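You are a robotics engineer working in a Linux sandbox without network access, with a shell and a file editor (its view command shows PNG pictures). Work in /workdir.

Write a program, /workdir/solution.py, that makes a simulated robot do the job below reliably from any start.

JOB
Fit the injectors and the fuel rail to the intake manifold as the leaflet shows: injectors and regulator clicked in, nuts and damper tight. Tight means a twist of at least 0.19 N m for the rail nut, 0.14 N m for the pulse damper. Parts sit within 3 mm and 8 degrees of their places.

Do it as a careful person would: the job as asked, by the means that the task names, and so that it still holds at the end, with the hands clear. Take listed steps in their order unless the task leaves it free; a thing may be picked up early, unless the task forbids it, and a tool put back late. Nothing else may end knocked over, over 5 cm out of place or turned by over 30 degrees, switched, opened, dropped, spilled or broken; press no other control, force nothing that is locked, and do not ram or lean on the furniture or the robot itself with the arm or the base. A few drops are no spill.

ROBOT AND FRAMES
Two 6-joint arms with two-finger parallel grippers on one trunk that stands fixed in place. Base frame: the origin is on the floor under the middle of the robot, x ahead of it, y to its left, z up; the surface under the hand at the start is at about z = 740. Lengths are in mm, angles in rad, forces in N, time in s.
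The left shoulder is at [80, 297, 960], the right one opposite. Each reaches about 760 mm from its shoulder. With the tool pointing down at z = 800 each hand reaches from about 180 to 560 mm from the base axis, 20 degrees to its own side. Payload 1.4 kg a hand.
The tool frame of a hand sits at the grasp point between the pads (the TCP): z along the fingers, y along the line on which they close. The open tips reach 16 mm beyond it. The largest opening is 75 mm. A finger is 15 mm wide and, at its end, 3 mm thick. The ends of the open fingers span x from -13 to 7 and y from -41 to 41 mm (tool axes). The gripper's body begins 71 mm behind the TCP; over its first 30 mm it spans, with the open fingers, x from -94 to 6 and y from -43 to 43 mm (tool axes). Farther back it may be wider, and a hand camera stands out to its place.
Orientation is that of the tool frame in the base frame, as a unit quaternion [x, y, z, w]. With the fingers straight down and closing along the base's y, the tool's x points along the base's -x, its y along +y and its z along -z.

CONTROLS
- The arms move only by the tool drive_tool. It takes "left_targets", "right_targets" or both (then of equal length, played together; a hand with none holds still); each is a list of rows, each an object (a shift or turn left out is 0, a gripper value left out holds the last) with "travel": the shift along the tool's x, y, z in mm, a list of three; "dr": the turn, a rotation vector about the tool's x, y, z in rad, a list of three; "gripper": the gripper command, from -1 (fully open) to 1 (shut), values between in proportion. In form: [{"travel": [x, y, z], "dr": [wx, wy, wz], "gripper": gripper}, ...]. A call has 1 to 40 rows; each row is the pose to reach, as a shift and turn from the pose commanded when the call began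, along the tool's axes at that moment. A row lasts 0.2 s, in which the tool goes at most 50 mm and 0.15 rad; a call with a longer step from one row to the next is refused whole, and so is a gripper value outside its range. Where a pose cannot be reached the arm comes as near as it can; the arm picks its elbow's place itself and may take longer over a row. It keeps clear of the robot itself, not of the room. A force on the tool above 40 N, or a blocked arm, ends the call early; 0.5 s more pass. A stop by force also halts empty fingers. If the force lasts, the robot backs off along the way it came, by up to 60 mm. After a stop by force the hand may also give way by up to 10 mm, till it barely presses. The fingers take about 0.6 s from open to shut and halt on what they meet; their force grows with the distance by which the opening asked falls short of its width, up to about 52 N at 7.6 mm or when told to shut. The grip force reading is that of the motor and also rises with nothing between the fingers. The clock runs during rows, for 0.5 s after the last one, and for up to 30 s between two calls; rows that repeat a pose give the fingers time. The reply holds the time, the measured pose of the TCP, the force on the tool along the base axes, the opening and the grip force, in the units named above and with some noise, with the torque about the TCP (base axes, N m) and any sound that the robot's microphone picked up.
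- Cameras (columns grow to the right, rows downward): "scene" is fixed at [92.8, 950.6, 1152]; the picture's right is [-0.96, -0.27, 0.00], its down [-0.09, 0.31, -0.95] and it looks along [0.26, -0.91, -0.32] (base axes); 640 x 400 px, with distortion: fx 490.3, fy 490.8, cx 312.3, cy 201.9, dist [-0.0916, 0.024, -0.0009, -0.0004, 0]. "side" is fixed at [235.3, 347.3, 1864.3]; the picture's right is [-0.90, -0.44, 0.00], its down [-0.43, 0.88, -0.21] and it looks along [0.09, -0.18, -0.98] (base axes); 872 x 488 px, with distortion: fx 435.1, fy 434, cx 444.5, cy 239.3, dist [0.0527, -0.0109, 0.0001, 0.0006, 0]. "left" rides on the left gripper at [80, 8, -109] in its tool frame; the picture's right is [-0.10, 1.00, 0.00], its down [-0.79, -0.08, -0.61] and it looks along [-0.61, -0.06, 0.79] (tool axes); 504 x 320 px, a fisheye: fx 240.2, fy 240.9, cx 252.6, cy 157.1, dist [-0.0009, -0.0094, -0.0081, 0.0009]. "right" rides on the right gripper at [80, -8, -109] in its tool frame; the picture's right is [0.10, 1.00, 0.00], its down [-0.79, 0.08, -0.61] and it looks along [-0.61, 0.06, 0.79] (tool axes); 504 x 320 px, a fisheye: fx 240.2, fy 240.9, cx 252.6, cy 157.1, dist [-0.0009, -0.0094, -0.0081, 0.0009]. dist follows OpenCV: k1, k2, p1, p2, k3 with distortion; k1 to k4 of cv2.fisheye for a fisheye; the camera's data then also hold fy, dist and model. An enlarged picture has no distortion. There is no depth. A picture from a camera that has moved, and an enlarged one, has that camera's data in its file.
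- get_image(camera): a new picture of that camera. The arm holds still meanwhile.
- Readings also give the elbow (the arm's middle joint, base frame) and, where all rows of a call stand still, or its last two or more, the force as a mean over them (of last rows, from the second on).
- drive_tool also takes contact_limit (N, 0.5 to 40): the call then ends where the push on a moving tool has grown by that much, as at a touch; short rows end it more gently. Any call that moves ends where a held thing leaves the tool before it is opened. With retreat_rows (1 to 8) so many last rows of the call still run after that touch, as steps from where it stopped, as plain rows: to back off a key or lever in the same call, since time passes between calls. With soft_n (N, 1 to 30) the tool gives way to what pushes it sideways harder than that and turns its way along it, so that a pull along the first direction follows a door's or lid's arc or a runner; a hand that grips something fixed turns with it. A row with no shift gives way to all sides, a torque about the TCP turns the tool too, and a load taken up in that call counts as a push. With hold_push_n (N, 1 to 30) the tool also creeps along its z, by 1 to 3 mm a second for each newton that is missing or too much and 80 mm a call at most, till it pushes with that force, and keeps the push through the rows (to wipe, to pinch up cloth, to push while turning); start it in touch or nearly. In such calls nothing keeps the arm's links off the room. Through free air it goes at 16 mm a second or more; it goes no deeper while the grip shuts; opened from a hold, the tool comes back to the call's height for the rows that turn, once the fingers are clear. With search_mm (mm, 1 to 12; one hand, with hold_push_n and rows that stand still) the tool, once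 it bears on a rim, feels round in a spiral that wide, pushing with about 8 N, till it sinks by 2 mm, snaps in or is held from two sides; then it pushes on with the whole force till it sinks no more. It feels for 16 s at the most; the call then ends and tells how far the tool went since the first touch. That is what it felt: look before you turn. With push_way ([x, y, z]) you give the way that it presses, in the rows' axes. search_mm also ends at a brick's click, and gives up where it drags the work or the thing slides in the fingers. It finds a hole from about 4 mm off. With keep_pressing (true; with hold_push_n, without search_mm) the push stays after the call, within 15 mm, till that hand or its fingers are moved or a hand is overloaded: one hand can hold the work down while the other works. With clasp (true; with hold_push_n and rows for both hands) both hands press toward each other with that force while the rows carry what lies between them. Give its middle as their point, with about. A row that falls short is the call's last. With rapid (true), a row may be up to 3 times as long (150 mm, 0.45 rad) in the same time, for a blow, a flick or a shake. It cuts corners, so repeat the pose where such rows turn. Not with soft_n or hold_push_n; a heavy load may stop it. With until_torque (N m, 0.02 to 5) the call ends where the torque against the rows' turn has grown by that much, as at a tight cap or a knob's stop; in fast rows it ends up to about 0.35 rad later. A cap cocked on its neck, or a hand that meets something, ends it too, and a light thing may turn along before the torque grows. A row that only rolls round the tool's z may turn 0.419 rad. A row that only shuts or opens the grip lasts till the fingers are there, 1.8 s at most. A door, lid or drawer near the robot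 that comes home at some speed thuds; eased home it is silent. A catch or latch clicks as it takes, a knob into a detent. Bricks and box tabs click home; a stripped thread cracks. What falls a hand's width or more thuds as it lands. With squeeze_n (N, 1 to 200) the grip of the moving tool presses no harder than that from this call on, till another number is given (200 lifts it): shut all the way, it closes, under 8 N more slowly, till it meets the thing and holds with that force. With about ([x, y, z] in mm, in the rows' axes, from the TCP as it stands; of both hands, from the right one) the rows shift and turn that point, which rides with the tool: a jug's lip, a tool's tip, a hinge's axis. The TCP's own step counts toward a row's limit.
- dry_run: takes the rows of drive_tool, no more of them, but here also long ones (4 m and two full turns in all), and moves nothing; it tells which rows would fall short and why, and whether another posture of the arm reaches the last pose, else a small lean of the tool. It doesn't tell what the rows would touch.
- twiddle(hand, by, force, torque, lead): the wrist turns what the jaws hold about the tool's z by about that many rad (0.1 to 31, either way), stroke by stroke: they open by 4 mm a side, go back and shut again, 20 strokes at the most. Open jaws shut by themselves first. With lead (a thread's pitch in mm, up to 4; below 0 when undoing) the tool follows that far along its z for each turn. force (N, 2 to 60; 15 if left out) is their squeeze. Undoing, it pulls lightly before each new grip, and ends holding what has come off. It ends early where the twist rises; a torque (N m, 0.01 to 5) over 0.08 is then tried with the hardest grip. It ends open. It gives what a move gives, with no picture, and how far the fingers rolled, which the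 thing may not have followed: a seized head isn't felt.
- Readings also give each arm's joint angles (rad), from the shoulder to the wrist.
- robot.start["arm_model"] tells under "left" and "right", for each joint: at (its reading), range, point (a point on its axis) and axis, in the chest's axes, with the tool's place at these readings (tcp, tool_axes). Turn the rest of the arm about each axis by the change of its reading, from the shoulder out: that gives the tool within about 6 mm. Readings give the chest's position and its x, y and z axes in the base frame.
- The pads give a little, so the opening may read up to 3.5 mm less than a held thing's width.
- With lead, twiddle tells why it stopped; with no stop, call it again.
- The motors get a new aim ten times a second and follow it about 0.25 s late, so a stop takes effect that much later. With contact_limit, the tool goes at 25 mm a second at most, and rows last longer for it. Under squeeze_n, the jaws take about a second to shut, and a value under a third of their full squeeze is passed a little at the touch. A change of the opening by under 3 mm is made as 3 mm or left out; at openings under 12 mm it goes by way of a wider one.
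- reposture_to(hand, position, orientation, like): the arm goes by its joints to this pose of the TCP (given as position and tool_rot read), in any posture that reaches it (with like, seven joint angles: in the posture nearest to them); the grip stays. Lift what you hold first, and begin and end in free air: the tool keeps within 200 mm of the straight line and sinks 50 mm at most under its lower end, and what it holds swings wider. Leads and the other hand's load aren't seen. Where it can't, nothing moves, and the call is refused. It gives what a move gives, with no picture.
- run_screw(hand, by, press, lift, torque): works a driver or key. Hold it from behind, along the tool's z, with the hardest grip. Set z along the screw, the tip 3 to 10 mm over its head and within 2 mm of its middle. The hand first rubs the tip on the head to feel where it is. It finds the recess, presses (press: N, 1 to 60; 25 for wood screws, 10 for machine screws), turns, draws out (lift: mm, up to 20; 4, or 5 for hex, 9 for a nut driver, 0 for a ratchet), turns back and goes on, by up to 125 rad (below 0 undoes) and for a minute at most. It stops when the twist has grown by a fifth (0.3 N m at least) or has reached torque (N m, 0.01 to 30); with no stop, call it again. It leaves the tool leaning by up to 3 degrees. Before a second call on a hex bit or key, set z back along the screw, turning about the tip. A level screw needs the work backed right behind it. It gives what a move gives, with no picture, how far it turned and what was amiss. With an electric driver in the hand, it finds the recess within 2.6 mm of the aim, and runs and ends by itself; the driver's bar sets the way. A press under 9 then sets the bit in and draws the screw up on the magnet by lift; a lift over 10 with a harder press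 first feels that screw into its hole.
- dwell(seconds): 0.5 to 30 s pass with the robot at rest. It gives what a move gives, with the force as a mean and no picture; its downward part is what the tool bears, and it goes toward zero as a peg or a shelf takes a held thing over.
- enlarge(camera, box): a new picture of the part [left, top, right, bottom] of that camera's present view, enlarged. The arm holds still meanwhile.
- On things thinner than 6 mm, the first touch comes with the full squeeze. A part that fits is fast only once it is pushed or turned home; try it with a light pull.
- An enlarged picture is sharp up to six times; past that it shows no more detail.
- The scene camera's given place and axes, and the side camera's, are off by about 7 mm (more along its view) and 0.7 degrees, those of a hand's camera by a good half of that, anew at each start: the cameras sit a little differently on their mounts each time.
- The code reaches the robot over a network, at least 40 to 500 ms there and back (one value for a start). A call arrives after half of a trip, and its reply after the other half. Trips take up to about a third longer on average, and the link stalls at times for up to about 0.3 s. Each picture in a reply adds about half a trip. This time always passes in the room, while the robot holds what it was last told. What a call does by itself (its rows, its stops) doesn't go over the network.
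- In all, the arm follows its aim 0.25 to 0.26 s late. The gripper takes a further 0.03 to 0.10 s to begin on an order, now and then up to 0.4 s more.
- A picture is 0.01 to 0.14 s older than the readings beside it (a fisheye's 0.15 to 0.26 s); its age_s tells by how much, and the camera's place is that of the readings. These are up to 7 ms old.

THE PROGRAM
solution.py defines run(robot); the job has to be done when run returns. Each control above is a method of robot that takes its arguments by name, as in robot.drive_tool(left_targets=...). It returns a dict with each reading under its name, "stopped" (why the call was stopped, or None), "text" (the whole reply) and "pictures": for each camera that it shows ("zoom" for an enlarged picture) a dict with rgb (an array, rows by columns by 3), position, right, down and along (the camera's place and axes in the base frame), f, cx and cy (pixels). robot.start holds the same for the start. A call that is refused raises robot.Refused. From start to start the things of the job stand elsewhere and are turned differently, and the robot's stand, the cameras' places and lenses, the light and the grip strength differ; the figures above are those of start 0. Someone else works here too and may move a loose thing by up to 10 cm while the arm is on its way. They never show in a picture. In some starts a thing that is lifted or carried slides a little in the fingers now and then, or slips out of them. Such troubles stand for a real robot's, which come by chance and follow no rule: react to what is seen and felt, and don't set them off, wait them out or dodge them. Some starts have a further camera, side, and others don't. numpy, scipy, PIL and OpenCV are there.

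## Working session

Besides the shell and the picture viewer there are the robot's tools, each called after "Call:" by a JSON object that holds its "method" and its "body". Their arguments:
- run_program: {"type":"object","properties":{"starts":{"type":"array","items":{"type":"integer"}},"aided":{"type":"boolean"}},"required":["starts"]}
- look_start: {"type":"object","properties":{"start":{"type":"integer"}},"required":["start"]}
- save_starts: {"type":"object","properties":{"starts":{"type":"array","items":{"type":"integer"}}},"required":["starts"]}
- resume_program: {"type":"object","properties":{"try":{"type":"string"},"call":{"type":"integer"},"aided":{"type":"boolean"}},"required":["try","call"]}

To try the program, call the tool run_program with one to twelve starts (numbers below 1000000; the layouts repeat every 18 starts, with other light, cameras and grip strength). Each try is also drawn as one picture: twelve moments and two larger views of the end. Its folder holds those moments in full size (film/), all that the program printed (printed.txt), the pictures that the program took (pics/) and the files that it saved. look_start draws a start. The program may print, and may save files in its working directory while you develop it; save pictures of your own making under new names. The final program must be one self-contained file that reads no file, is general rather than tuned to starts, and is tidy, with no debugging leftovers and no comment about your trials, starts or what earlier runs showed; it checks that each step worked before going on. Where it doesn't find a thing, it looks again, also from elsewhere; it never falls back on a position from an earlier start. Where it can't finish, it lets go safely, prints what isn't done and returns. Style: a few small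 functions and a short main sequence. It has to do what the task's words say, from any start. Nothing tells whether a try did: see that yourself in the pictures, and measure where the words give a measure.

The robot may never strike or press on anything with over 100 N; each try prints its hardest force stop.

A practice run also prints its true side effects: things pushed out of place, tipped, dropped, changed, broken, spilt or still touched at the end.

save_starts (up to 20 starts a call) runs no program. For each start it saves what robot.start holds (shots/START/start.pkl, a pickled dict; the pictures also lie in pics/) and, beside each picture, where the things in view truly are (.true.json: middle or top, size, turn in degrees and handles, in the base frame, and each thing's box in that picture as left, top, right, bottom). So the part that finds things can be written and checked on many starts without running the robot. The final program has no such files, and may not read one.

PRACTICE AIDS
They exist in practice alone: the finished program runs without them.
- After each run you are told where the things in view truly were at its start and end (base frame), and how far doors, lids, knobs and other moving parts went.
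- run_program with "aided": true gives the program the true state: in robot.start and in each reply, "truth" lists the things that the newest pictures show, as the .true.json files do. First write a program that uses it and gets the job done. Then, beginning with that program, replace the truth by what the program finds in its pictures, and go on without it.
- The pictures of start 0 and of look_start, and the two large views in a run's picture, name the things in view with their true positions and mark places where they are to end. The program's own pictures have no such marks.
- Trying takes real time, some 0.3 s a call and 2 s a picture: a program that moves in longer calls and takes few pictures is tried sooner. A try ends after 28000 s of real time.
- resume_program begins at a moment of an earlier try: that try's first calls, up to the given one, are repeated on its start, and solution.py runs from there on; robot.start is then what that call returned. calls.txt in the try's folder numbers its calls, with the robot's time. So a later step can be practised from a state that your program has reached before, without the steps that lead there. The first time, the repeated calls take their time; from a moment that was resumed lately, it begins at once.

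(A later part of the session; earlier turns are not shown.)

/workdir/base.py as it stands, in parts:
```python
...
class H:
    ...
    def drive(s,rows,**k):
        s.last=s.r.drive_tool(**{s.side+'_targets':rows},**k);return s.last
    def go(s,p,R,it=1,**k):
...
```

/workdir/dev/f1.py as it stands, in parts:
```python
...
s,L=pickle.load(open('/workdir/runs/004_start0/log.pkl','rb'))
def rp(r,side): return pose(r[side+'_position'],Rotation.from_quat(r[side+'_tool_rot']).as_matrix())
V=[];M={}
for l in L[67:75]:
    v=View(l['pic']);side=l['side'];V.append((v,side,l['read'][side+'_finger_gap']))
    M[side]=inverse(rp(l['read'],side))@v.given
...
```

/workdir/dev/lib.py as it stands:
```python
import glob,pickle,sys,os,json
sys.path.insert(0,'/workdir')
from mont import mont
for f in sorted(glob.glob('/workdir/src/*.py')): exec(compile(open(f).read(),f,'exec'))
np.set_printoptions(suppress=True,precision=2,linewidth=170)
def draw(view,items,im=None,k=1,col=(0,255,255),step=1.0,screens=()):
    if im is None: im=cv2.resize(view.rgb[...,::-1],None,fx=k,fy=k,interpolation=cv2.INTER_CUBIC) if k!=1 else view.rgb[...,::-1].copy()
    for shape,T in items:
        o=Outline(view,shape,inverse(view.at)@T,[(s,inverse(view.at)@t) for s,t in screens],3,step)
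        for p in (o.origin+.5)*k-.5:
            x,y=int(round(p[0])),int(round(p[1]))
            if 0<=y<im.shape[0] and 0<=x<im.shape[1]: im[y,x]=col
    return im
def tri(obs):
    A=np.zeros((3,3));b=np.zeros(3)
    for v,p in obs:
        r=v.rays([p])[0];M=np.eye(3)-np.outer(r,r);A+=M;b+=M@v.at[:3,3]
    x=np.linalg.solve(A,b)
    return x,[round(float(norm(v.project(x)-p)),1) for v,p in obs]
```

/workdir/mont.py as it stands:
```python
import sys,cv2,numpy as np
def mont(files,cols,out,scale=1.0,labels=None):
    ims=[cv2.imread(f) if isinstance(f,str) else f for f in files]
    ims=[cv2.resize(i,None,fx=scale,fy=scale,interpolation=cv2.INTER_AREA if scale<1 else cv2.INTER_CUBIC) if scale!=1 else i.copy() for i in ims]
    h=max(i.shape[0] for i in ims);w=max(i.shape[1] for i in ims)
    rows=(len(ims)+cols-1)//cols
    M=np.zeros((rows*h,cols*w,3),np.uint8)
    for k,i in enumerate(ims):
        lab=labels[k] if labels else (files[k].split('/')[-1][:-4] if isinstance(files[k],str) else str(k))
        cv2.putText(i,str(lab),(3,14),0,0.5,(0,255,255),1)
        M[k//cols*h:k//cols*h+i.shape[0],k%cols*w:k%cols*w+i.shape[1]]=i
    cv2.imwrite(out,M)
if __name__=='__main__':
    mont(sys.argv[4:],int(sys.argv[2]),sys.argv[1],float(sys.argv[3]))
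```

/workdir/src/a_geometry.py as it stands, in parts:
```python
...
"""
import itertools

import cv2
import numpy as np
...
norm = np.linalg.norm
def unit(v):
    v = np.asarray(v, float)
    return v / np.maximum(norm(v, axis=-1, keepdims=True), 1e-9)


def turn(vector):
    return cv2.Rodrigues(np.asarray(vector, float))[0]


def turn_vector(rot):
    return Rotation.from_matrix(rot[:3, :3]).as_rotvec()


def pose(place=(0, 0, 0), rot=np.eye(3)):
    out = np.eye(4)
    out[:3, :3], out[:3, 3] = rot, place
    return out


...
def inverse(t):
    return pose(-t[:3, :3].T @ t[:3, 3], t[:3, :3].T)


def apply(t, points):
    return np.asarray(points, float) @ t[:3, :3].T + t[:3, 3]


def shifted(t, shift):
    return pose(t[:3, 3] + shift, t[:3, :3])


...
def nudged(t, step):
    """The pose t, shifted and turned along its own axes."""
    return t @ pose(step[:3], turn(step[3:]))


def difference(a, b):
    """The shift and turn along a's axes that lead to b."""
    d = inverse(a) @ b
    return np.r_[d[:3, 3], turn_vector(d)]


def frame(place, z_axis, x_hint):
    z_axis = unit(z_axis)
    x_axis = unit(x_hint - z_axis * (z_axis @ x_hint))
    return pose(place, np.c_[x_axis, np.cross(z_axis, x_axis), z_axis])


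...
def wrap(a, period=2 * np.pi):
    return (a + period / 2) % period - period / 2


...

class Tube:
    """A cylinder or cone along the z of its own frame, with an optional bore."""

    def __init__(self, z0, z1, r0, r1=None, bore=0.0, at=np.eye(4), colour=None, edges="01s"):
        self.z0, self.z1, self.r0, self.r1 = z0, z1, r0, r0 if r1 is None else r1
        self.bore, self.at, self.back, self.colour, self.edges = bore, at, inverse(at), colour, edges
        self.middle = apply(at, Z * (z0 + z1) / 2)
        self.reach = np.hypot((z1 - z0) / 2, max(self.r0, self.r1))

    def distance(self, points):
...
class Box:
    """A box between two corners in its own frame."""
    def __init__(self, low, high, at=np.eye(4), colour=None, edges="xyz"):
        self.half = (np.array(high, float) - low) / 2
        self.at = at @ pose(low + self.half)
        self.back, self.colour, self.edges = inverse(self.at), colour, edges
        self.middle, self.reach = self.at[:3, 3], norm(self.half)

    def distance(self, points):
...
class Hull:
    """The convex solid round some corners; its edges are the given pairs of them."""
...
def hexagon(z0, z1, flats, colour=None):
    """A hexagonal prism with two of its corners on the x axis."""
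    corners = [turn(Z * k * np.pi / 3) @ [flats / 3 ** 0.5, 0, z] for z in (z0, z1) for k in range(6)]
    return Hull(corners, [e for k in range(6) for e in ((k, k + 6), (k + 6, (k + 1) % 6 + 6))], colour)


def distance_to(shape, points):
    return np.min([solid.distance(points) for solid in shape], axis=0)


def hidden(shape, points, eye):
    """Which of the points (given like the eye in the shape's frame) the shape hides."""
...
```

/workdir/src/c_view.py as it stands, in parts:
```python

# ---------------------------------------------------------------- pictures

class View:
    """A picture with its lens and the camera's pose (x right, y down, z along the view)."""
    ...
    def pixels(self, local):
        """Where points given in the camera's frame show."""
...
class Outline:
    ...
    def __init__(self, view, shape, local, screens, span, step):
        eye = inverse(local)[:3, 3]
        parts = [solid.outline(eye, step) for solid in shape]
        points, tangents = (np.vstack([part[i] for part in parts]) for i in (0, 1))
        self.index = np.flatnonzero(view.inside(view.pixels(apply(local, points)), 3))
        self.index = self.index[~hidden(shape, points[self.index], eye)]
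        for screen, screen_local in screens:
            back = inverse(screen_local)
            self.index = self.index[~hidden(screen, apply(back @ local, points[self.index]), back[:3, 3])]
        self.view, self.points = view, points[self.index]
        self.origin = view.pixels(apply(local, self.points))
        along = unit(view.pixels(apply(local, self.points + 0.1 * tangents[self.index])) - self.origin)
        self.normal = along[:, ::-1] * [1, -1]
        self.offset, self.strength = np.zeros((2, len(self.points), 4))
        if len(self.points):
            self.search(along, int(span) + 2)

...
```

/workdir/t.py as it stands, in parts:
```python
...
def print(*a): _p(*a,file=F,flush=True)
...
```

View /tmp/a.png

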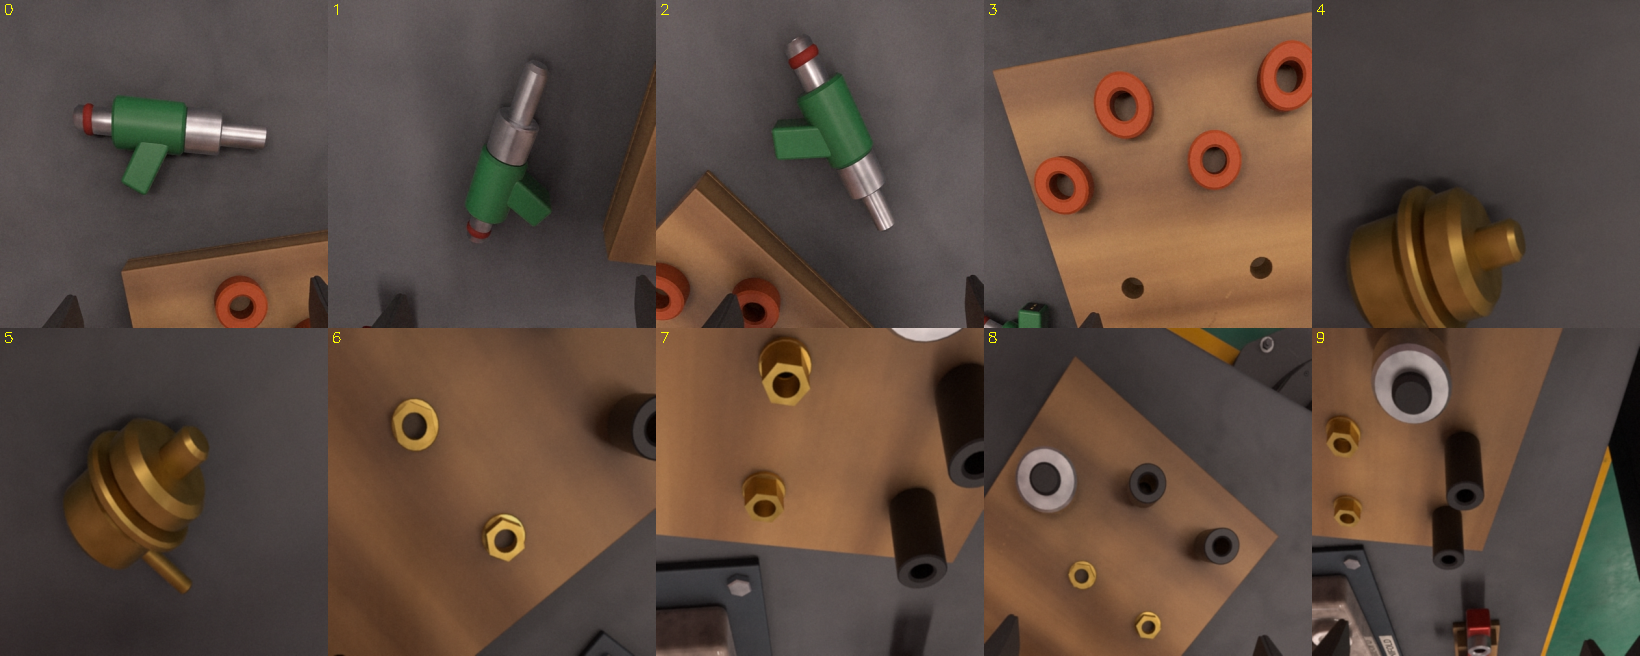

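```bash
cd /workdir; python3 - <<'E'
import re
s=open('src/a_geometry.py').read()
s=s.replace('''import itertools

import cv2''','''import functools
import itertools

import cv2''')
s=s.replace('''def turn_vector(rot):
    return Rotation.from_matrix(rot[:3, :3]).as_rotvec()


def pose(place=(0, 0, 0), rot=np.eye(3)):
    out = np.eye(4)
    out[:3, :3], out[:3, 3] = rot, place
    return out
''','''def turns(axis, angles):
    """Turns about one axis, by each of the angles."""
    cross, a = np.cross(np.eye(3), axis), np.asarray(angles)[..., None, None]
    return np.eye(3) + np.sin(a) * cross + (1 - np.cos(a)) * (cross @ cross)


def turn_vector(rot):
    return Rotation.from_matrix(rot[..., :3, :3]).as_rotvec()


def pose(place=(0, 0, 0), rot=np.eye(3)):
    out = np.zeros(np.broadcast_shapes(np.shape(place)[:-1], np.shape(rot)[:-2]) + (4, 4))
    out[..., :3, :3], out[..., :3, 3], out[..., 3, 3] = rot, place, 1
    return out
''')
s=s.replace('''    return pose(-t[:3, :3].T @ t[:3, 3], t[:3, :3].T)
''','''    return np.linalg.inv(t)
''')
s=s.replace('''    return np.asarray(points, float) @ t[:3, :3].T + t[:3, 3]
''','''    """The points, carried by a pose or by each of many."""
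    shift = t[:3, 3] if t.ndim == 2 else t[..., None, :3, 3]
    return np.asarray(points, float) @ np.swapaxes(t[..., :3, :3], -1, -2) + shift
''')
s=s.replace('''    return pose(t[:3, 3] + shift, t[:3, :3])
''','''    return pose(t[..., :3, 3] + shift, t[..., :3, :3])
''')
s=s.replace('''    return np.r_[d[:3, 3], turn_vector(d)]
''','''    return np.concatenate([d[..., :3, 3], turn_vector(d)], -1)
''')
s=s.replace('''class Tube:
''','''def grid(*axes):
    return np.stack(np.meshgrid(*axes, indexing="ij"), -1).reshape(-1, len(axes))


class Tube:
''')
s=s.replace('''        self.middle = apply(at, Z * (z0 + z1) / 2)
        self.reach = np.hypot((z1 - z0) / 2, max(self.r0, self.r1))
''','''        r = max(self.r0, self.r1)
        self.corners = apply(at, grid([-r, r], [-r, r], [z0, z1]))
        self.middle, self.reach = self.corners.mean(0), np.hypot((z1 - z0) / 2, r)
''')
s=s.replace('''        self.middle, self.reach = self.at[:3, 3], norm(self.half)
''','''        self.corners = apply(self.at, grid(*np.c_[-self.half, self.half]))
        self.middle, self.reach = self.at[:3, 3], norm(self.half)
''')
i=s.index('def distance_to')
s=s[:i]+'''class Shape(list):
    """The solids that a thing is made of."""

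    def __init__(self, *solids):
        super().__init__(solids)
        self.boxes = np.array([[solid.corners.min(0), solid.corners.max(0)] for solid in solids])
        self.low, self.high = self.boxes[:, 0].min(0), self.boxes[:, 1].max(0)
        self.middle, self.reach = (self.low + self.high) / 2, norm(self.high - self.low) / 2

    def distance(self, points, limit=1e3):
        """How far the points lie outside, up to a limit."""
        out = np.full(len(points), float(limit))
        for solid, (low, high) in zip(self, self.boxes):
            near = np.flatnonzero(((points > low - limit) & (points < high + limit)).all(1))
            if len(near):
                out[near] = np.minimum(out[near], solid.distance(points[near]))
        return out

    def skin(self, step):
        """Points on the surface, about a step apart."""
        points = grid(*[np.linspace(a - 1, b + 1, int((b - a) / step) + 2) for a, b in zip(self.low, self.high)])
        points = points[np.abs(self.distance(points)) < 0.6 * step]
        for _ in range(4):
            away = np.transpose([self.distance(points + e) - self.distance(points - e) for e in np.eye(3) * 0.05])
            points = points - unit(away) * self.distance(points)[:, None]
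        return points

    def hides(self, points, eye):
        """Which of the points the shape hides from the eye; both are given in its frame."""
        out = np.zeros(len(points), bool)
        rays, length = unit(eye - points), norm(eye - points, axis=1)
        for solid in [self] + self:
            along = ((solid.middle - points) * rays).sum(1)
            miss = norm(points + along[:, None] * rays - solid.middle, axis=1)
            live = np.flatnonzero(~out & (miss < solid.reach) & (along > -solid.reach) & (along < length + solid.reach))
            if solid is self:
                if not len(live):
                    break
                continue
            gone = np.maximum(along[live] - solid.reach, 0.8)
            while len(live):
                d = solid.distance(points[live] + gone[:, None] * rays[live])
                out[live[d < -0.15]] = True
                gone = gone + np.maximum(d, 0.7 + 0.03 * np.minimum(gone, 50))
                keep = (d >= -0.15) & (gone < np.minimum(along[live] + solid.reach, length[live]))
                live, gone = live[keep], gone[keep]
        return out
'''
open('src/a_geometry.py','w').write(s)
s=open('src/c_view.py').read()
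s=s.replace('~hidden(shape, points[self.index], eye)','~shape.hides(points[self.index], eye)').replace('~hidden(screen, apply(','~screen.hides(apply(')
open('src/c_view.py','w').write(s)
E
cat > src/b_models.py <<'E'


# ---------------------------------------------------------------- the things, as solids

TABLE = 740.0
TO_X, TO_Y, DOWN = pose(rot=turn(Y * np.pi / 2)), pose(rot=turn(-X * np.pi / 2)), turn(Y * np.pi)
PORTS = np.array([[0, y, 0] for y in (132.0, 44.0, -44.0, -132.0)])
STUDS = np.array([[26, y, 0] for y in (88.0, -88.0)])
SOCKET, NIPPLE = np.array([0, -161.0, 0]), np.array([0, 161.0, 0])
PORT_FLOOR, PORT_TOP, BOSS_TOP, STUD_TOP, BOARD_TOP = 37.5, 47.0, 97.0, 148.0, 26.0
PINCH = np.array([1.0, 0, 10.0])


@functools.lru_cache(maxsize=None)
def fingers(gap):
    tip = [[7, 0, 15.5], [7, 2.75, 15.5], [9.6, 6.7, -16], [7, 0, -16], [-5, 0, 15.5], [-5, 2.75, 15.5],
           [-23.4, 0.2, -8], [-15, 5.7, -16]]
    blade = [[7, 0, -16], [9.6, 6.7, -16], [12.6, 19.7, -52], [7, 2.2, -52], [-23.4, 0.2, -8], [-41.6, 1.6, -28],
             [-50, 8, -52], [-50, 12, -52]]
    root = [[-41, 2, -29], [-41, 7, -30], [-93, 3, -51], [-93, 16, -52], [-93, 3, -63], [-93, 22, -63], [7, 3, -63],
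            [10, 23, -63], [7, 3, -52], [10, 20, -52]]
    pieces = (tip, [(0, 1), (1, 2), (0, 4), (4, 6)]), (blade, [(1, 2), (4, 5)]), (root, [])
    return Shape(*[Hull((corners + Y * (gap / 2 + 0.2)) * [1, side, 1], edges)
                   for corners, edges in pieces for side in (1, -1)], Box([-95, -44, -88], [12, 44, -63], edges=""))


HAND_BODY = Shape(Tube(-195, -88, 29, at=pose([-43, 0, 0])), Box([-126, -29, -205], [-70, 29, -150]),
                  Box([-20, -9, -124], [80, 9, -116]), Box([75, -19, -133], [101, 19, -107]))
STAND = Shape(Box([-70, -432, 700], [170, 432, 865]), Tube(865, 1900, 45, at=pose([0, 0, 0])))


class Kind:
    """What is known of a kind of thing.

    It is gripped across its spine's z at one of the stations (height, width), from one of so many sides.
    Twins are the turns that leave it as it is; rests are the poses in which it lies on a level.
    """

    def __init__(self, name, *solids, stations=(), sides=1, spine=np.eye(4), twins=(np.eye(4),), rests=(np.eye(4),),
                 squeeze=200):
        self.name, self.shape, self.squeeze = name, Shape(*solids), squeeze
        self.stations, self.sides, self.spine = stations, sides, spine
        self.twins, self.rests = np.array(twins), rests

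    @functools.cached_property
    def skin(self):
        return self.shape.skin(np.clip(self.shape.reach / 7, 4, 12))


def spun(count):
    return pose(rot=turns(Z, np.arange(count) * 2 * np.pi / count))


def either_way_up(height):
    return np.concatenate([spun(24), spun(24) @ pose(Z * height, DOWN)])


def lying(height, slope=0.0, roll=0.0):
    """The pose of a thing whose z points along x and rises by the slope."""
    return pose(Z * height, turn(Y * (np.pi / 2 - slope)) @ turn(Z * roll))


MANIFOLD = Kind(
    "manifold",
    Box([-40, -196, 0], [148, 196, 5], edges="xy"), Box([-39.5, -60.4, 5], [-23.7, 60.4, 5.3], edges="xy"),
    Box([-21, -169, 5], [21, 169, 37], edges=""), Tube(-182, 150, 30, at=pose([112, 0, 37.6]) @ TO_Y, edges=""),
    *[Tube(PORT_FLOOR, PORT_TOP, 16.5, bore=11.5, at=pose(p), edges="1") for p in PORTS],
    *[Tube(0, 95, 15, at=frame(p + Z * 21, [100, -0.12 * p[1], 15], Z), edges="") for p in PORTS],
    *[Tube(45, BOSS_TOP, 12.5, 10.5, at=pose(p), edges="1s") for p in STUDS],
    *[Tube(BOSS_TOP, STUD_TOP, 3.8, at=pose(p), edges="1s") for p in STUDS],
    *[Tube(5, 9.5, 5.5, at=pose([x, y, 0]), edges="1") for x in (-29, 137) for y in (-185, 185)])
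SEAL_BOARD = Kind(
    "seal board", Box([-105, -65, 0], [105, 65, BOARD_TOP], colour="wood"),
    *[Tube(20, BOARD_TOP, 5.5, at=pose([x, y, 0]), edges="1") for x in (-10, 62) for y in (-32, 32)])
FITTINGS_BOARD = Kind(
    "fittings board", Box([-105, -75, 0], [105, 75, BOARD_TOP], colour="wood"),
    Tube(20, BOARD_TOP, 5.5, at=pose([70, 43, 0]), edges="1"))
RAIL_REST = Kind("rail rest", Box([-24, -110, 0], [24, 110, 28], colour="wood"))
DRIVER = Kind("nut driver", Tube(0, 30, 8, edges=""), Tube(30, 106, 14, colour="yellow", edges="1s"))
SEAL = Kind(
    "seal", Tube(0, 13, 11.1, bore=5.15, colour="red"),
    stations=[(13.5, 22.2), (10, 22.2)], twins=either_way_up(13), rests=[np.eye(4), lying(11.1)], squeeze=12)
SPACER = Kind(
    "spacer", Tube(0, 34, 9.3, bore=5.1, colour="black"),
    stations=[(27, 18.6), (19, 18.6)], twins=either_way_up(34), rests=[np.eye(4), lying(9.3)])
NUT = Kind(
    "nut", Tube(0, 1.2, 8.5, colour="gold", edges="1"), hexagon(1.2, 10, 13, "gold"), Tube(9, 10, 4.15, edges="1"),
    stations=[(10.5, 13)], twins=spun(6), rests=[np.eye(4), pose(Z * 10, DOWN), lying(8.3, -0.22, np.pi / 6)])
DAMPER = Kind(
    "damper", hexagon(0, 10, 19), Tube(10, 26, 15.6, colour="silver"), Tube(26, 30, 7.9, colour="black", edges="1s"),
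    stations=[(21, 31.2)], twins=spun(24), rests=[np.eye(4), pose(Z * 30, DOWN), lying(15.6)])
INJECTOR = Kind(
    "injector", Tube(0, 1.2, 3.3, 4.4, edges="0"), Tube(1.2, 19.7, 4.4, edges="s"), Tube(19.7, 34.2, 8.1, edges="0s"),
    Tube(34.2, 62.8, 10, colour="green"), Tube(62.8, 72.3, 5.2, edges="s"), Tube(72.3, 75.8, 5.5, colour="red"),
    Tube(75.8, 80, 5.2, 3.5, edges="1s"),
    Box([-5.6, -7.6, 0], [5.6, 7.6, 26.5], at=pose(Z * 43.3, turn(-Y * 1.14)), colour="green"),
    stations=[(27, 16.2), (40, 20), (56, 20), (72, 11)], sides=16,
    rests=[lying(10, 0, side * 1.47) for side in (1, -1)])
REGULATOR = Kind(
    "regulator", Tube(0, 1, 3.9, 4.9, edges="0"), Tube(1, 10.2, 4.9, colour="gold", edges="s"),
    Tube(10.2, 12.75, 12.8, 15.2, edges="01s"), Tube(12.75, 21.1, 15.2, colour="gold", edges="s"),
    Tube(21.1, 25, 17.5, colour="gold"), Tube(25, 40.5, 14.2, colour="gold", edges="1s"),
    Tube(40.5, 43, 14.2, 11.4, edges="1s"), Tube(10, 32.5, 2.4, at=pose(Z * 36.4) @ TO_X, colour="gold", edges="1s"),
    stations=[(23, 35), (35, 28.4)], sides=16,
    rests=[lying(23, -0.23, roll) for roll in np.linspace(1.2, 2 * np.pi - 1.2, 9)] + [pose(Z * 43, DOWN)])
RAIL = Kind(
    "rail", Box([-10, -180, 14], [10, 180, 33], colour="red"),
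    *[Box(p + [-16, -13, 28], p + [13, 13, 33], colour="red") for p in STUDS],
    *[Tube(28, 33, 4.7, at=pose(p), edges="1") for p in STUDS],
    *[Tube(0, 14, 9.5, at=pose(p), colour="red", edges="0s") for p in PORTS],
    Tube(33, 45, 9.8, bore=5.5, at=pose(SOCKET), edges="1s"),
    Tube(33, 37.5, 9, at=pose(NIPPLE), edges="1s"), Tube(37.5, 47, 4.7, at=pose(NIPPLE), edges=""),
    stations=[(y, 20) for y in (0, -18, 18)], sides=4, spine=pose(Z * 23.5) @ TO_Y,
    rests=[pose(Z * 14), np.eye(4), pose(Z * 10, turn(-Y * np.pi / 2))])


class Thing:
    """A thing in the room. While an arm holds it, hold is its pose in that tool's frame."""

    def __init__(self, kind, at):
        self.kind, self.shape, self.rest = kind, kind.shape, at
        self.arm, self.hold, self.fitted = None, None, False

    @property
    def at(self):
        return self.arm.at @ self.hold if self.arm else self.rest

    @property
    def middle(self):
        return apply(self.at, self.shape.middle)
E
cat > src/d_arm.py <<'E'


# ---------------------------------------------------------------- arms

LINKS, BEND, TCP = np.array([264.0, 252.2, 73.7]), 0.2404, np.array([43.0, 0, 167.0])
LOW = np.array([-2.5, -1.536, 0.035, -1.536, -1.536, -2.059])
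HIGH = np.array([2.5, 2.059, 3.054, 1.536, 1.536, 2.059])
# An arm's errors: the pose of its shoulder, its joints' zeros, its hand's pose, and a part that passes as it moves.
ERRORS = np.r_[[12] * 3, [0.02] * 3, [0.015] * 3, [0.06] * 3, [1.5] * 3, [0.007] * 3, [1.2] * 3, [0.004] * 3]
SIGHTING = np.r_[[0.25] * 3, [0.001] * 3]


class Trouble(Exception):
    """A step has not worked out."""


def chain(q):
    """The joints' places and the tool's pose, from the shoulder's axis, at the joint angles q."""
    yaw, slopes = turns(Z, q[..., 0]), np.cumsum(q[..., 1:4], -1) - [0, BEND, 0]
    steps = np.stack([np.sin(slopes), 0 * slopes, np.cos(slopes)], -1) * LINKS[:, None]
    points = (np.cumsum(steps, -2) + 20 * X) @ np.swapaxes(yaw, -1, -2)
    rot = yaw @ turns(Y, slopes[..., 2]) @ turns(X, q[..., 4]) @ turns(Z, q[..., 5])
    return points, pose(points[..., 2, :] + rot @ TCP, rot)


def joint_angles(tool):
    """The angles that bring the tool there; the arm is straight where that is too far."""
    wrist = tool[..., :3, 3] - tool[..., :3, :3] @ TCP
    yaw = np.arctan2(wrist[..., 1], wrist[..., 0])
    rot = turns(Z, -yaw) @ tool[..., :3, :3]
    slope = wrap(np.arctan2(rot[..., 0, 2], rot[..., 2, 2]) - 2.3) + 2.3
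    out = np.hypot(wrist[..., 0], wrist[..., 1]) - 20 - LINKS[2] * np.sin(slope)
    up = wrist[..., 2] - LINKS[2] * np.cos(slope)
    elbow = np.arccos(np.clip((out ** 2 + up ** 2 - LINKS[0] ** 2 - LINKS[1] ** 2) / (2 * LINKS[0] * LINKS[1]), -1, 1))
    shoulder = np.arctan2(out, up) - np.arctan2(LINKS[1] * np.sin(elbow), LINKS[0] + LINKS[1] * np.cos(elbow))
    return np.stack([yaw, shoulder, elbow + BEND, slope - shoulder - elbow - BEND,
                     np.arcsin(np.clip(-rot[..., 1, 2], -1, 1)), np.arctan2(rot[..., 1, 0], rot[..., 1, 1])], -1)


def leeway(q):
    """How far the joints are from their stops, and the arm from being straight."""
    straight = (q[..., 2] - BEND - 0.15) / 2
    return np.minimum(np.minimum(np.minimum(q - LOW, HIGH - q).min(-1), straight), 1.3 - np.abs(q[..., 4]))


class Arm:
    """An arm with its camera. It learns how its true pose differs from the readings."""

    def __init__(self, robot, side, things):
        self.robot, self.side, self.things, self.sign = robot, side, things, 1 if side == "left" else -1
        self.shoulder = pose([60, 300 * self.sign, 960])
        self.error, self.doubt = np.zeros(len(ERRORS)), np.diag(ERRORS ** 2)
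        self.other, self.load = None, None
        self.note(robot.start)
        self.mount = self.given_mount = inverse(self.read) @ View(robot.start["pictures"][side]).given

    def note(self, reply):
        self.reply, self.gap = reply, reply[self.side + "_finger_gap"]
        self.force, self.moment = (np.array(reply[self.side + key]) for key in ("_force", "_moment"))
        self.set_read(pose(reply[self.side + "_position"], Rotation.from_quat(reply[self.side + "_tool_rot"]).as_matrix()))
        return reply

    def set_read(self, read):
        self.read, self.q = read, joint_angles(inverse(self.shoulder) @ read)
        self.at = self.tool(self.q)

    def base(self):
        return nudged(self.shoulder, self.error[:6])

    def tool(self, q, error=None):
        """The tool's true pose where the joints read q."""
        e = self.error if error is None else error
        return nudged(nudged(self.shoulder, e[:6]) @ chain(q + e[6:12])[1], e[12:18] + e[18:])

    def angles(self, tools):
        """What the joints read where the tool truly has these poses."""
        hand = nudged(np.eye(4), self.error[12:18] + self.error[18:])
        return joint_angles(inverse(self.base()) @ tools @ inverse(hand)) - self.error[6:12]

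    def slope(self):
        """How the camera's pose changes with each error."""
        here = self.at @ self.mount
        return np.array([difference(here, self.tool(self.q, self.error + e) @ self.mount) / e.sum()
                         for e in np.diag(ERRORS * 1e-3)]).T

    def learn(self, camera, doubt):
        """Takes in a measured pose of the camera."""
        before, noise = self.error, doubt + np.diag(SIGHTING ** 2)
        for _ in range(3):
            slope = self.slope()
            gain = self.doubt @ slope.T @ np.linalg.inv(slope @ self.doubt @ slope.T + noise)
            self.error = before + gain @ (difference(self.at @ self.mount, camera) + slope @ (self.error - before))
            self.at = self.tool(self.q)
        self.doubt = self.doubt - gain @ slope @ self.doubt

    def forget(self, q):
        """Lets the passing error fade for a move to the angles q."""
        kept = np.r_[np.ones(18), [np.exp(-(norm(q - self.q) / 0.7) ** 2)] * 6]
        self.error = self.error * kept
        self.doubt = self.doubt * np.outer(kept, kept) + np.diag((1 - kept ** 2) * ERRORS ** 2)

    def drive(self, path, **options):
        """Plays the joint angles of a path as rows; tells whether the call was stopped."""
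        steps = difference(self.read, self.shoulder @ chain(np.asarray(path))[1])
        rows = [dict(travel=step[:3].tolist(), dr=step[3:].tolist()) for step in steps]
        return self.note(self.robot.drive_tool(**{self.side + "_targets": rows}, **options))["stopped"]

    def follow(self, path, pace=1.0):
        """Goes through a dense path of joint angles in free air."""
        reads = self.shoulder @ chain(path)[1]
        steps = difference(reads[:-1], reads[1:])
        rows = np.r_[0, np.cumsum(np.maximum(norm(steps[:, :3], axis=1) / 38, norm(steps[:, 3:], axis=1) / 0.115))] / pace
        marks = np.linspace(0, max(rows[-1] - 0.2, 0), int(rows[-1]) + 2)[1:]
        marks = np.r_[marks, rows[-1]] if rows[-1] > 0.4 else rows[-1:]
        path = np.transpose([np.interp(marks, rows, column) for column in path.T])
        for chunk in np.array_split(path, len(path) // 20 + 1):
            if self.drive(chunk):
                raise Trouble(f"the {self.side} arm was stopped on its way")

    def line(self, target):
        step = difference(self.at, target)
        return self.angles(np.array([nudged(self.at, step * s) for s in np.linspace(0, 1, 12)]))

    def slide(self, target, pace=1.0, within=None):
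        """Goes straight to a pose, then corrects till it is within so many mm."""
        self.follow(self.line(target), pace)
        if within:
            self.settle(target, within)

    def settle(self, target, within):
        for _ in range(4):
            miss = difference(self.at, target)
            if norm(miss[:3]) < within and norm(miss[3:]) < within / 60:
                return
            self.follow(self.line(target))

    def jaws(self, gap, squeeze=200):
        rows = [dict(gripper=float(np.clip(1 - gap / 37.5, -1, 1)))]
        self.note(self.robot.drive_tool(**{self.side + "_targets": rows}, squeeze_n=squeeze))

    def rest(self, seconds=0.5):
        self.note(self.robot.dwell(seconds=seconds))

    def picture(self, point=None, size=None):
        """The camera's whole picture, or the enlarged part that is size mm wide at a point."""
        if point is None:
            view = self.whole = View(self.robot.get_image(camera=self.side)["pictures"][self.side])
        else:
            local = apply(inverse(self.at @ self.mount), point)
            half = np.clip(self.whole.focal[0] * size / 2 / norm(local), 42, 150)
            middle = np.clip(self.whole.pixels(local), half, self.whole.size - half)
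            box = np.r_[middle - half, middle + half].round().astype(int).tolist()
            view = View(self.robot.enlarge(camera=self.side, box=box)["pictures"]["zoom"])
        self.set_read(view.given @ inverse(self.given_mount))
        view.at, view.arm = self.at @ self.mount, self
        view.hand = [(fingers(round(self.gap)), inverse(self.mount))]
        return view
E
sed -i 's|        self.mount = self.given_mount = inverse(self.read) @ View(robot.start\["pictures"\]\[side\]).given|        self.whole = View(robot.start["pictures"][side])\n        self.mount = self.given_mount = inverse(self.read) @ self.whole.given|' src/d_arm.py
cat > dev/t1.py <<'E'
from lib import *
import time
class R: pass
s,L=pickle.load(open('/workdir/runs/004_start0/log.pkl','rb'));r=R();r.start=s
A={k:Arm(r,k,[]) for k in('left','right')}
for l in L[11:67:8]:
    a=A[l['side']];a.note(l['read']);print(l['side'],a.q,np.array(l['read'][l['side']+'_joint angles'])[[0,1,3,4,5,6]],difference(a.read,a.at))
t=time.time();print(len(fingers(0).skin(8)),len(HAND_BODY.skin(20)),[len(k.skin) for k in(SEAL,NUT,INJECTOR,RAIL,REGULATOR)],time.time()-t)
data=pickle.load(open('/tmp/k1.pkl','rb'))
for side,read,given,at,C in data:
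    a=A[side];a.note(read);q=joint_angles(inverse(a.shoulder)@given@inverse(a.given_mount));
    if hasattr(a,'lq'): a.q=a.lq;a.forget(q)
    a.set_read(given@inverse(a.given_mount));a.lq=a.q
    S=a.slope();d=difference(a.at@a.mount,at);print(side,d*[1,1,1,57,57,57],np.sqrt(np.diag(S@a.doubt@S.T))*[1,1,1,57,57,57]);a.learn(at,C)
for a in A.values():print(a.error.reshape(4,6)*np.array([[1,1,1,57,57,57],[57]*6,[1,1,1,57,57,57],[1,1,1,57,57,57]]))
E
cd dev; python3 t1.py
```

```text
right [ 0.49  0.24  1.69  0.6  -0.07  0.25] [0.49 0.24 1.69 0.61 1.5  0.25] [ 0. -0.  0.  0.  0.  0.]
right [ 0.53  0.72  0.88  1.43 -0.24  0.76] [0.53 0.72 0.88 1.43 1.33 0.76] [-0.  0.  0. -0. -0. -0.]
right [ 0.41  0.66  1.14  0.99 -0.35  0.63] [0.41 0.66 1.13 0.99 1.23 0.63] [ 0.  0.  0. -0. -0. -0.]
right [ 0.52  0.8   0.88  1.21 -0.    0.55] [0.52 0.8  0.87 1.22 1.57 0.55] [ 0. -0. -0. -0. -0.  0.]
left [-0.29  0.17  1.84  0.77  0.61  0.74] [ 0.29  0.17  1.83  0.77  0.96 -0.74] [ 0. -0.  0.  0.  0. -0.]
left [-0.62  0.75  0.77  1.32 -0.09 -0.51] [0.62 0.76 0.76 1.32 1.66 0.51] [ 0. -0. -0.  0. -0. -0.]
left [-0.99  0.61  0.96  1.35 -0.24  0.22] [ 0.99  0.61  0.96  1.35  1.81 -0.22] [ 0. -0.  0.  0.  0. -0.]
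845 154 [168, 76, 195, 333, 284] 0.07207131385803223
right [-5.04 -0.16  5.55  4.76 -2.51  2.6 ] [16.56 14.68 16.61  3.82  3.74  3.63]
right [ 4.41  0.01  0.88  0.22 -0.17 -0.34] [2.88 2.22 2.63 0.6  0.4  0.48]
right [-0.5   2.   -0.33 -0.03  0.05 -0.41] [3.38 2.85 1.87 0.48 0.34 0.42]
right [-0.39 -0.03 -0.52 -0.08  0.16 -0.08] [1.32 1.27 1.19 0.25 0.21 0.24]
right [-2.06 -1.86  0.38 -0.15 -0.33 -0.18] [2.06 2.11 1.85 0.33 0.39 0.33]
right [ 0.59 -0.21 -0.03  0.07 -0.18  0.06] [1.5  1.51 1.4  0.25 0.25 0.25]
right [ 1.31  0.86  0.45  0.06 -0.23  0.04] [1.52 1.52 1.39 0.28 0.26 0.26]
right [ 0.67 -0.06 -0.87 -0.    0.04 -0.  ] [1.5  1.48 1.28 0.25 0.24 0.24]
right [-0.44 -0.67  0.4  -0.1   0.05 -0.04] [0.58 0.6  0.53 0.11 0.11 0.11]
right [ 1.3  -0.29  1.18 -0.1   0.12  0.04] [1.48 1.56 1.42 0.26 0.25 0.27]
right [-1.48 -1.32  0.55 -0.16 -0.   -0.01] [1.36 1.34 1.24 0.24 0.22 0.22]
right [-0.8  -1.51  0.7  -0.14  0.35  0.02] [1.6  1.64 1.34 0.27 0.28 0.27]
right [-1.58 -0.17 -0.16 -0.    0.05  0.12] [1.49 1.52 1.35 0.26 0.25 0.25]
right [-0.09  1.46  0.56  0.17  0.26  0.02] [1.02 1.   0.87 0.18 0.17 0.17]
left [ 8.64  7.1   0.45  5.42 -0.07  1.8 ] [16.37 13.48 17.09  3.75  3.61  3.84]
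left [ 4.27  1.74  0.12  0.1  -0.68 -0.28] [2.97 2.72 2.39 0.7  0.49 0.62]
left [-0.2   2.67  0.46  0.16 -0.49 -0.26] [2.3  2.5  2.68 0.41 0.42 0.67]
left [ 2.94 -1.24 -1.76  0.   -0.37  0.19] [1.87 1.88 1.89 0.29 0.4  0.39]
left [-0.04  1.8   0.24  0.29  0.04 -0.15] [1.59 1.57 1.45 0.29 0.26 0.28]
left [ 2.82  1.7   1.41  0.56 -0.5  -0.14] [1.85 1.89 1.44 0.36 0.3  0.33]
left [ 0.68 -2.09 -1.44 -0.15 -0.03  0.05] [1.6  1.82 1.6  0.27 0.26 0.26]
left [-1.54  0.4   1.6  -0.34 -0.18  0.06] [1.61 1.53 1.37 0.26 0.26 0.25]
left [ 1.14 -0.97  1.7   0.18 -0.27 -0.28] [2.   1.8  1.43 0.31 0.31 0.28]
left [ 0.14  0.21 -0.03  0.17  0.13 -0.3 ] [1.43 1.44 1.31 0.24 0.25 0.25]
left [ 0.1   0.7  -0.05  0.28  0.21 -0.01] [1.72 1.54 1.46 0.27 0.27 0.27]
left [ 0.25  0.01  0.29 -0.25  0.12  0.13] [1.4  1.41 1.24 0.24 0.24 0.24]
left [ 0.22 -0.48 -0.13  0.   -0.36  0.05] [1.29 1.27 1.17 0.23 0.22 0.22]
left [-0.85 -0.79  0.08 -0.31  0.1  -0.04] [1.47 1.45 1.28 0.25 0.24 0.24]
[[12.33 -2.06 -1.88  0.92 -0.51 -0.57]
 [-0.34  0.26  0.47  2.67 -2.97  1.  ]
 [-2.42  1.35 -0.28  0.44  0.44 -0.06]
 [ 0.01 -0.48  0.03 -0.01 -0.24 -0.08]]
[[13.99  0.39 -7.54  0.08  0.44 -0.26]
 [-0.13  0.15 -0.55  4.72 -0.24  2.55]
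 [-2.52 -0.71  0.94  0.06  0.07  0.07]
 [-0.79 -0.49 -0.19 -0.2   0.1  -0.06]]
```

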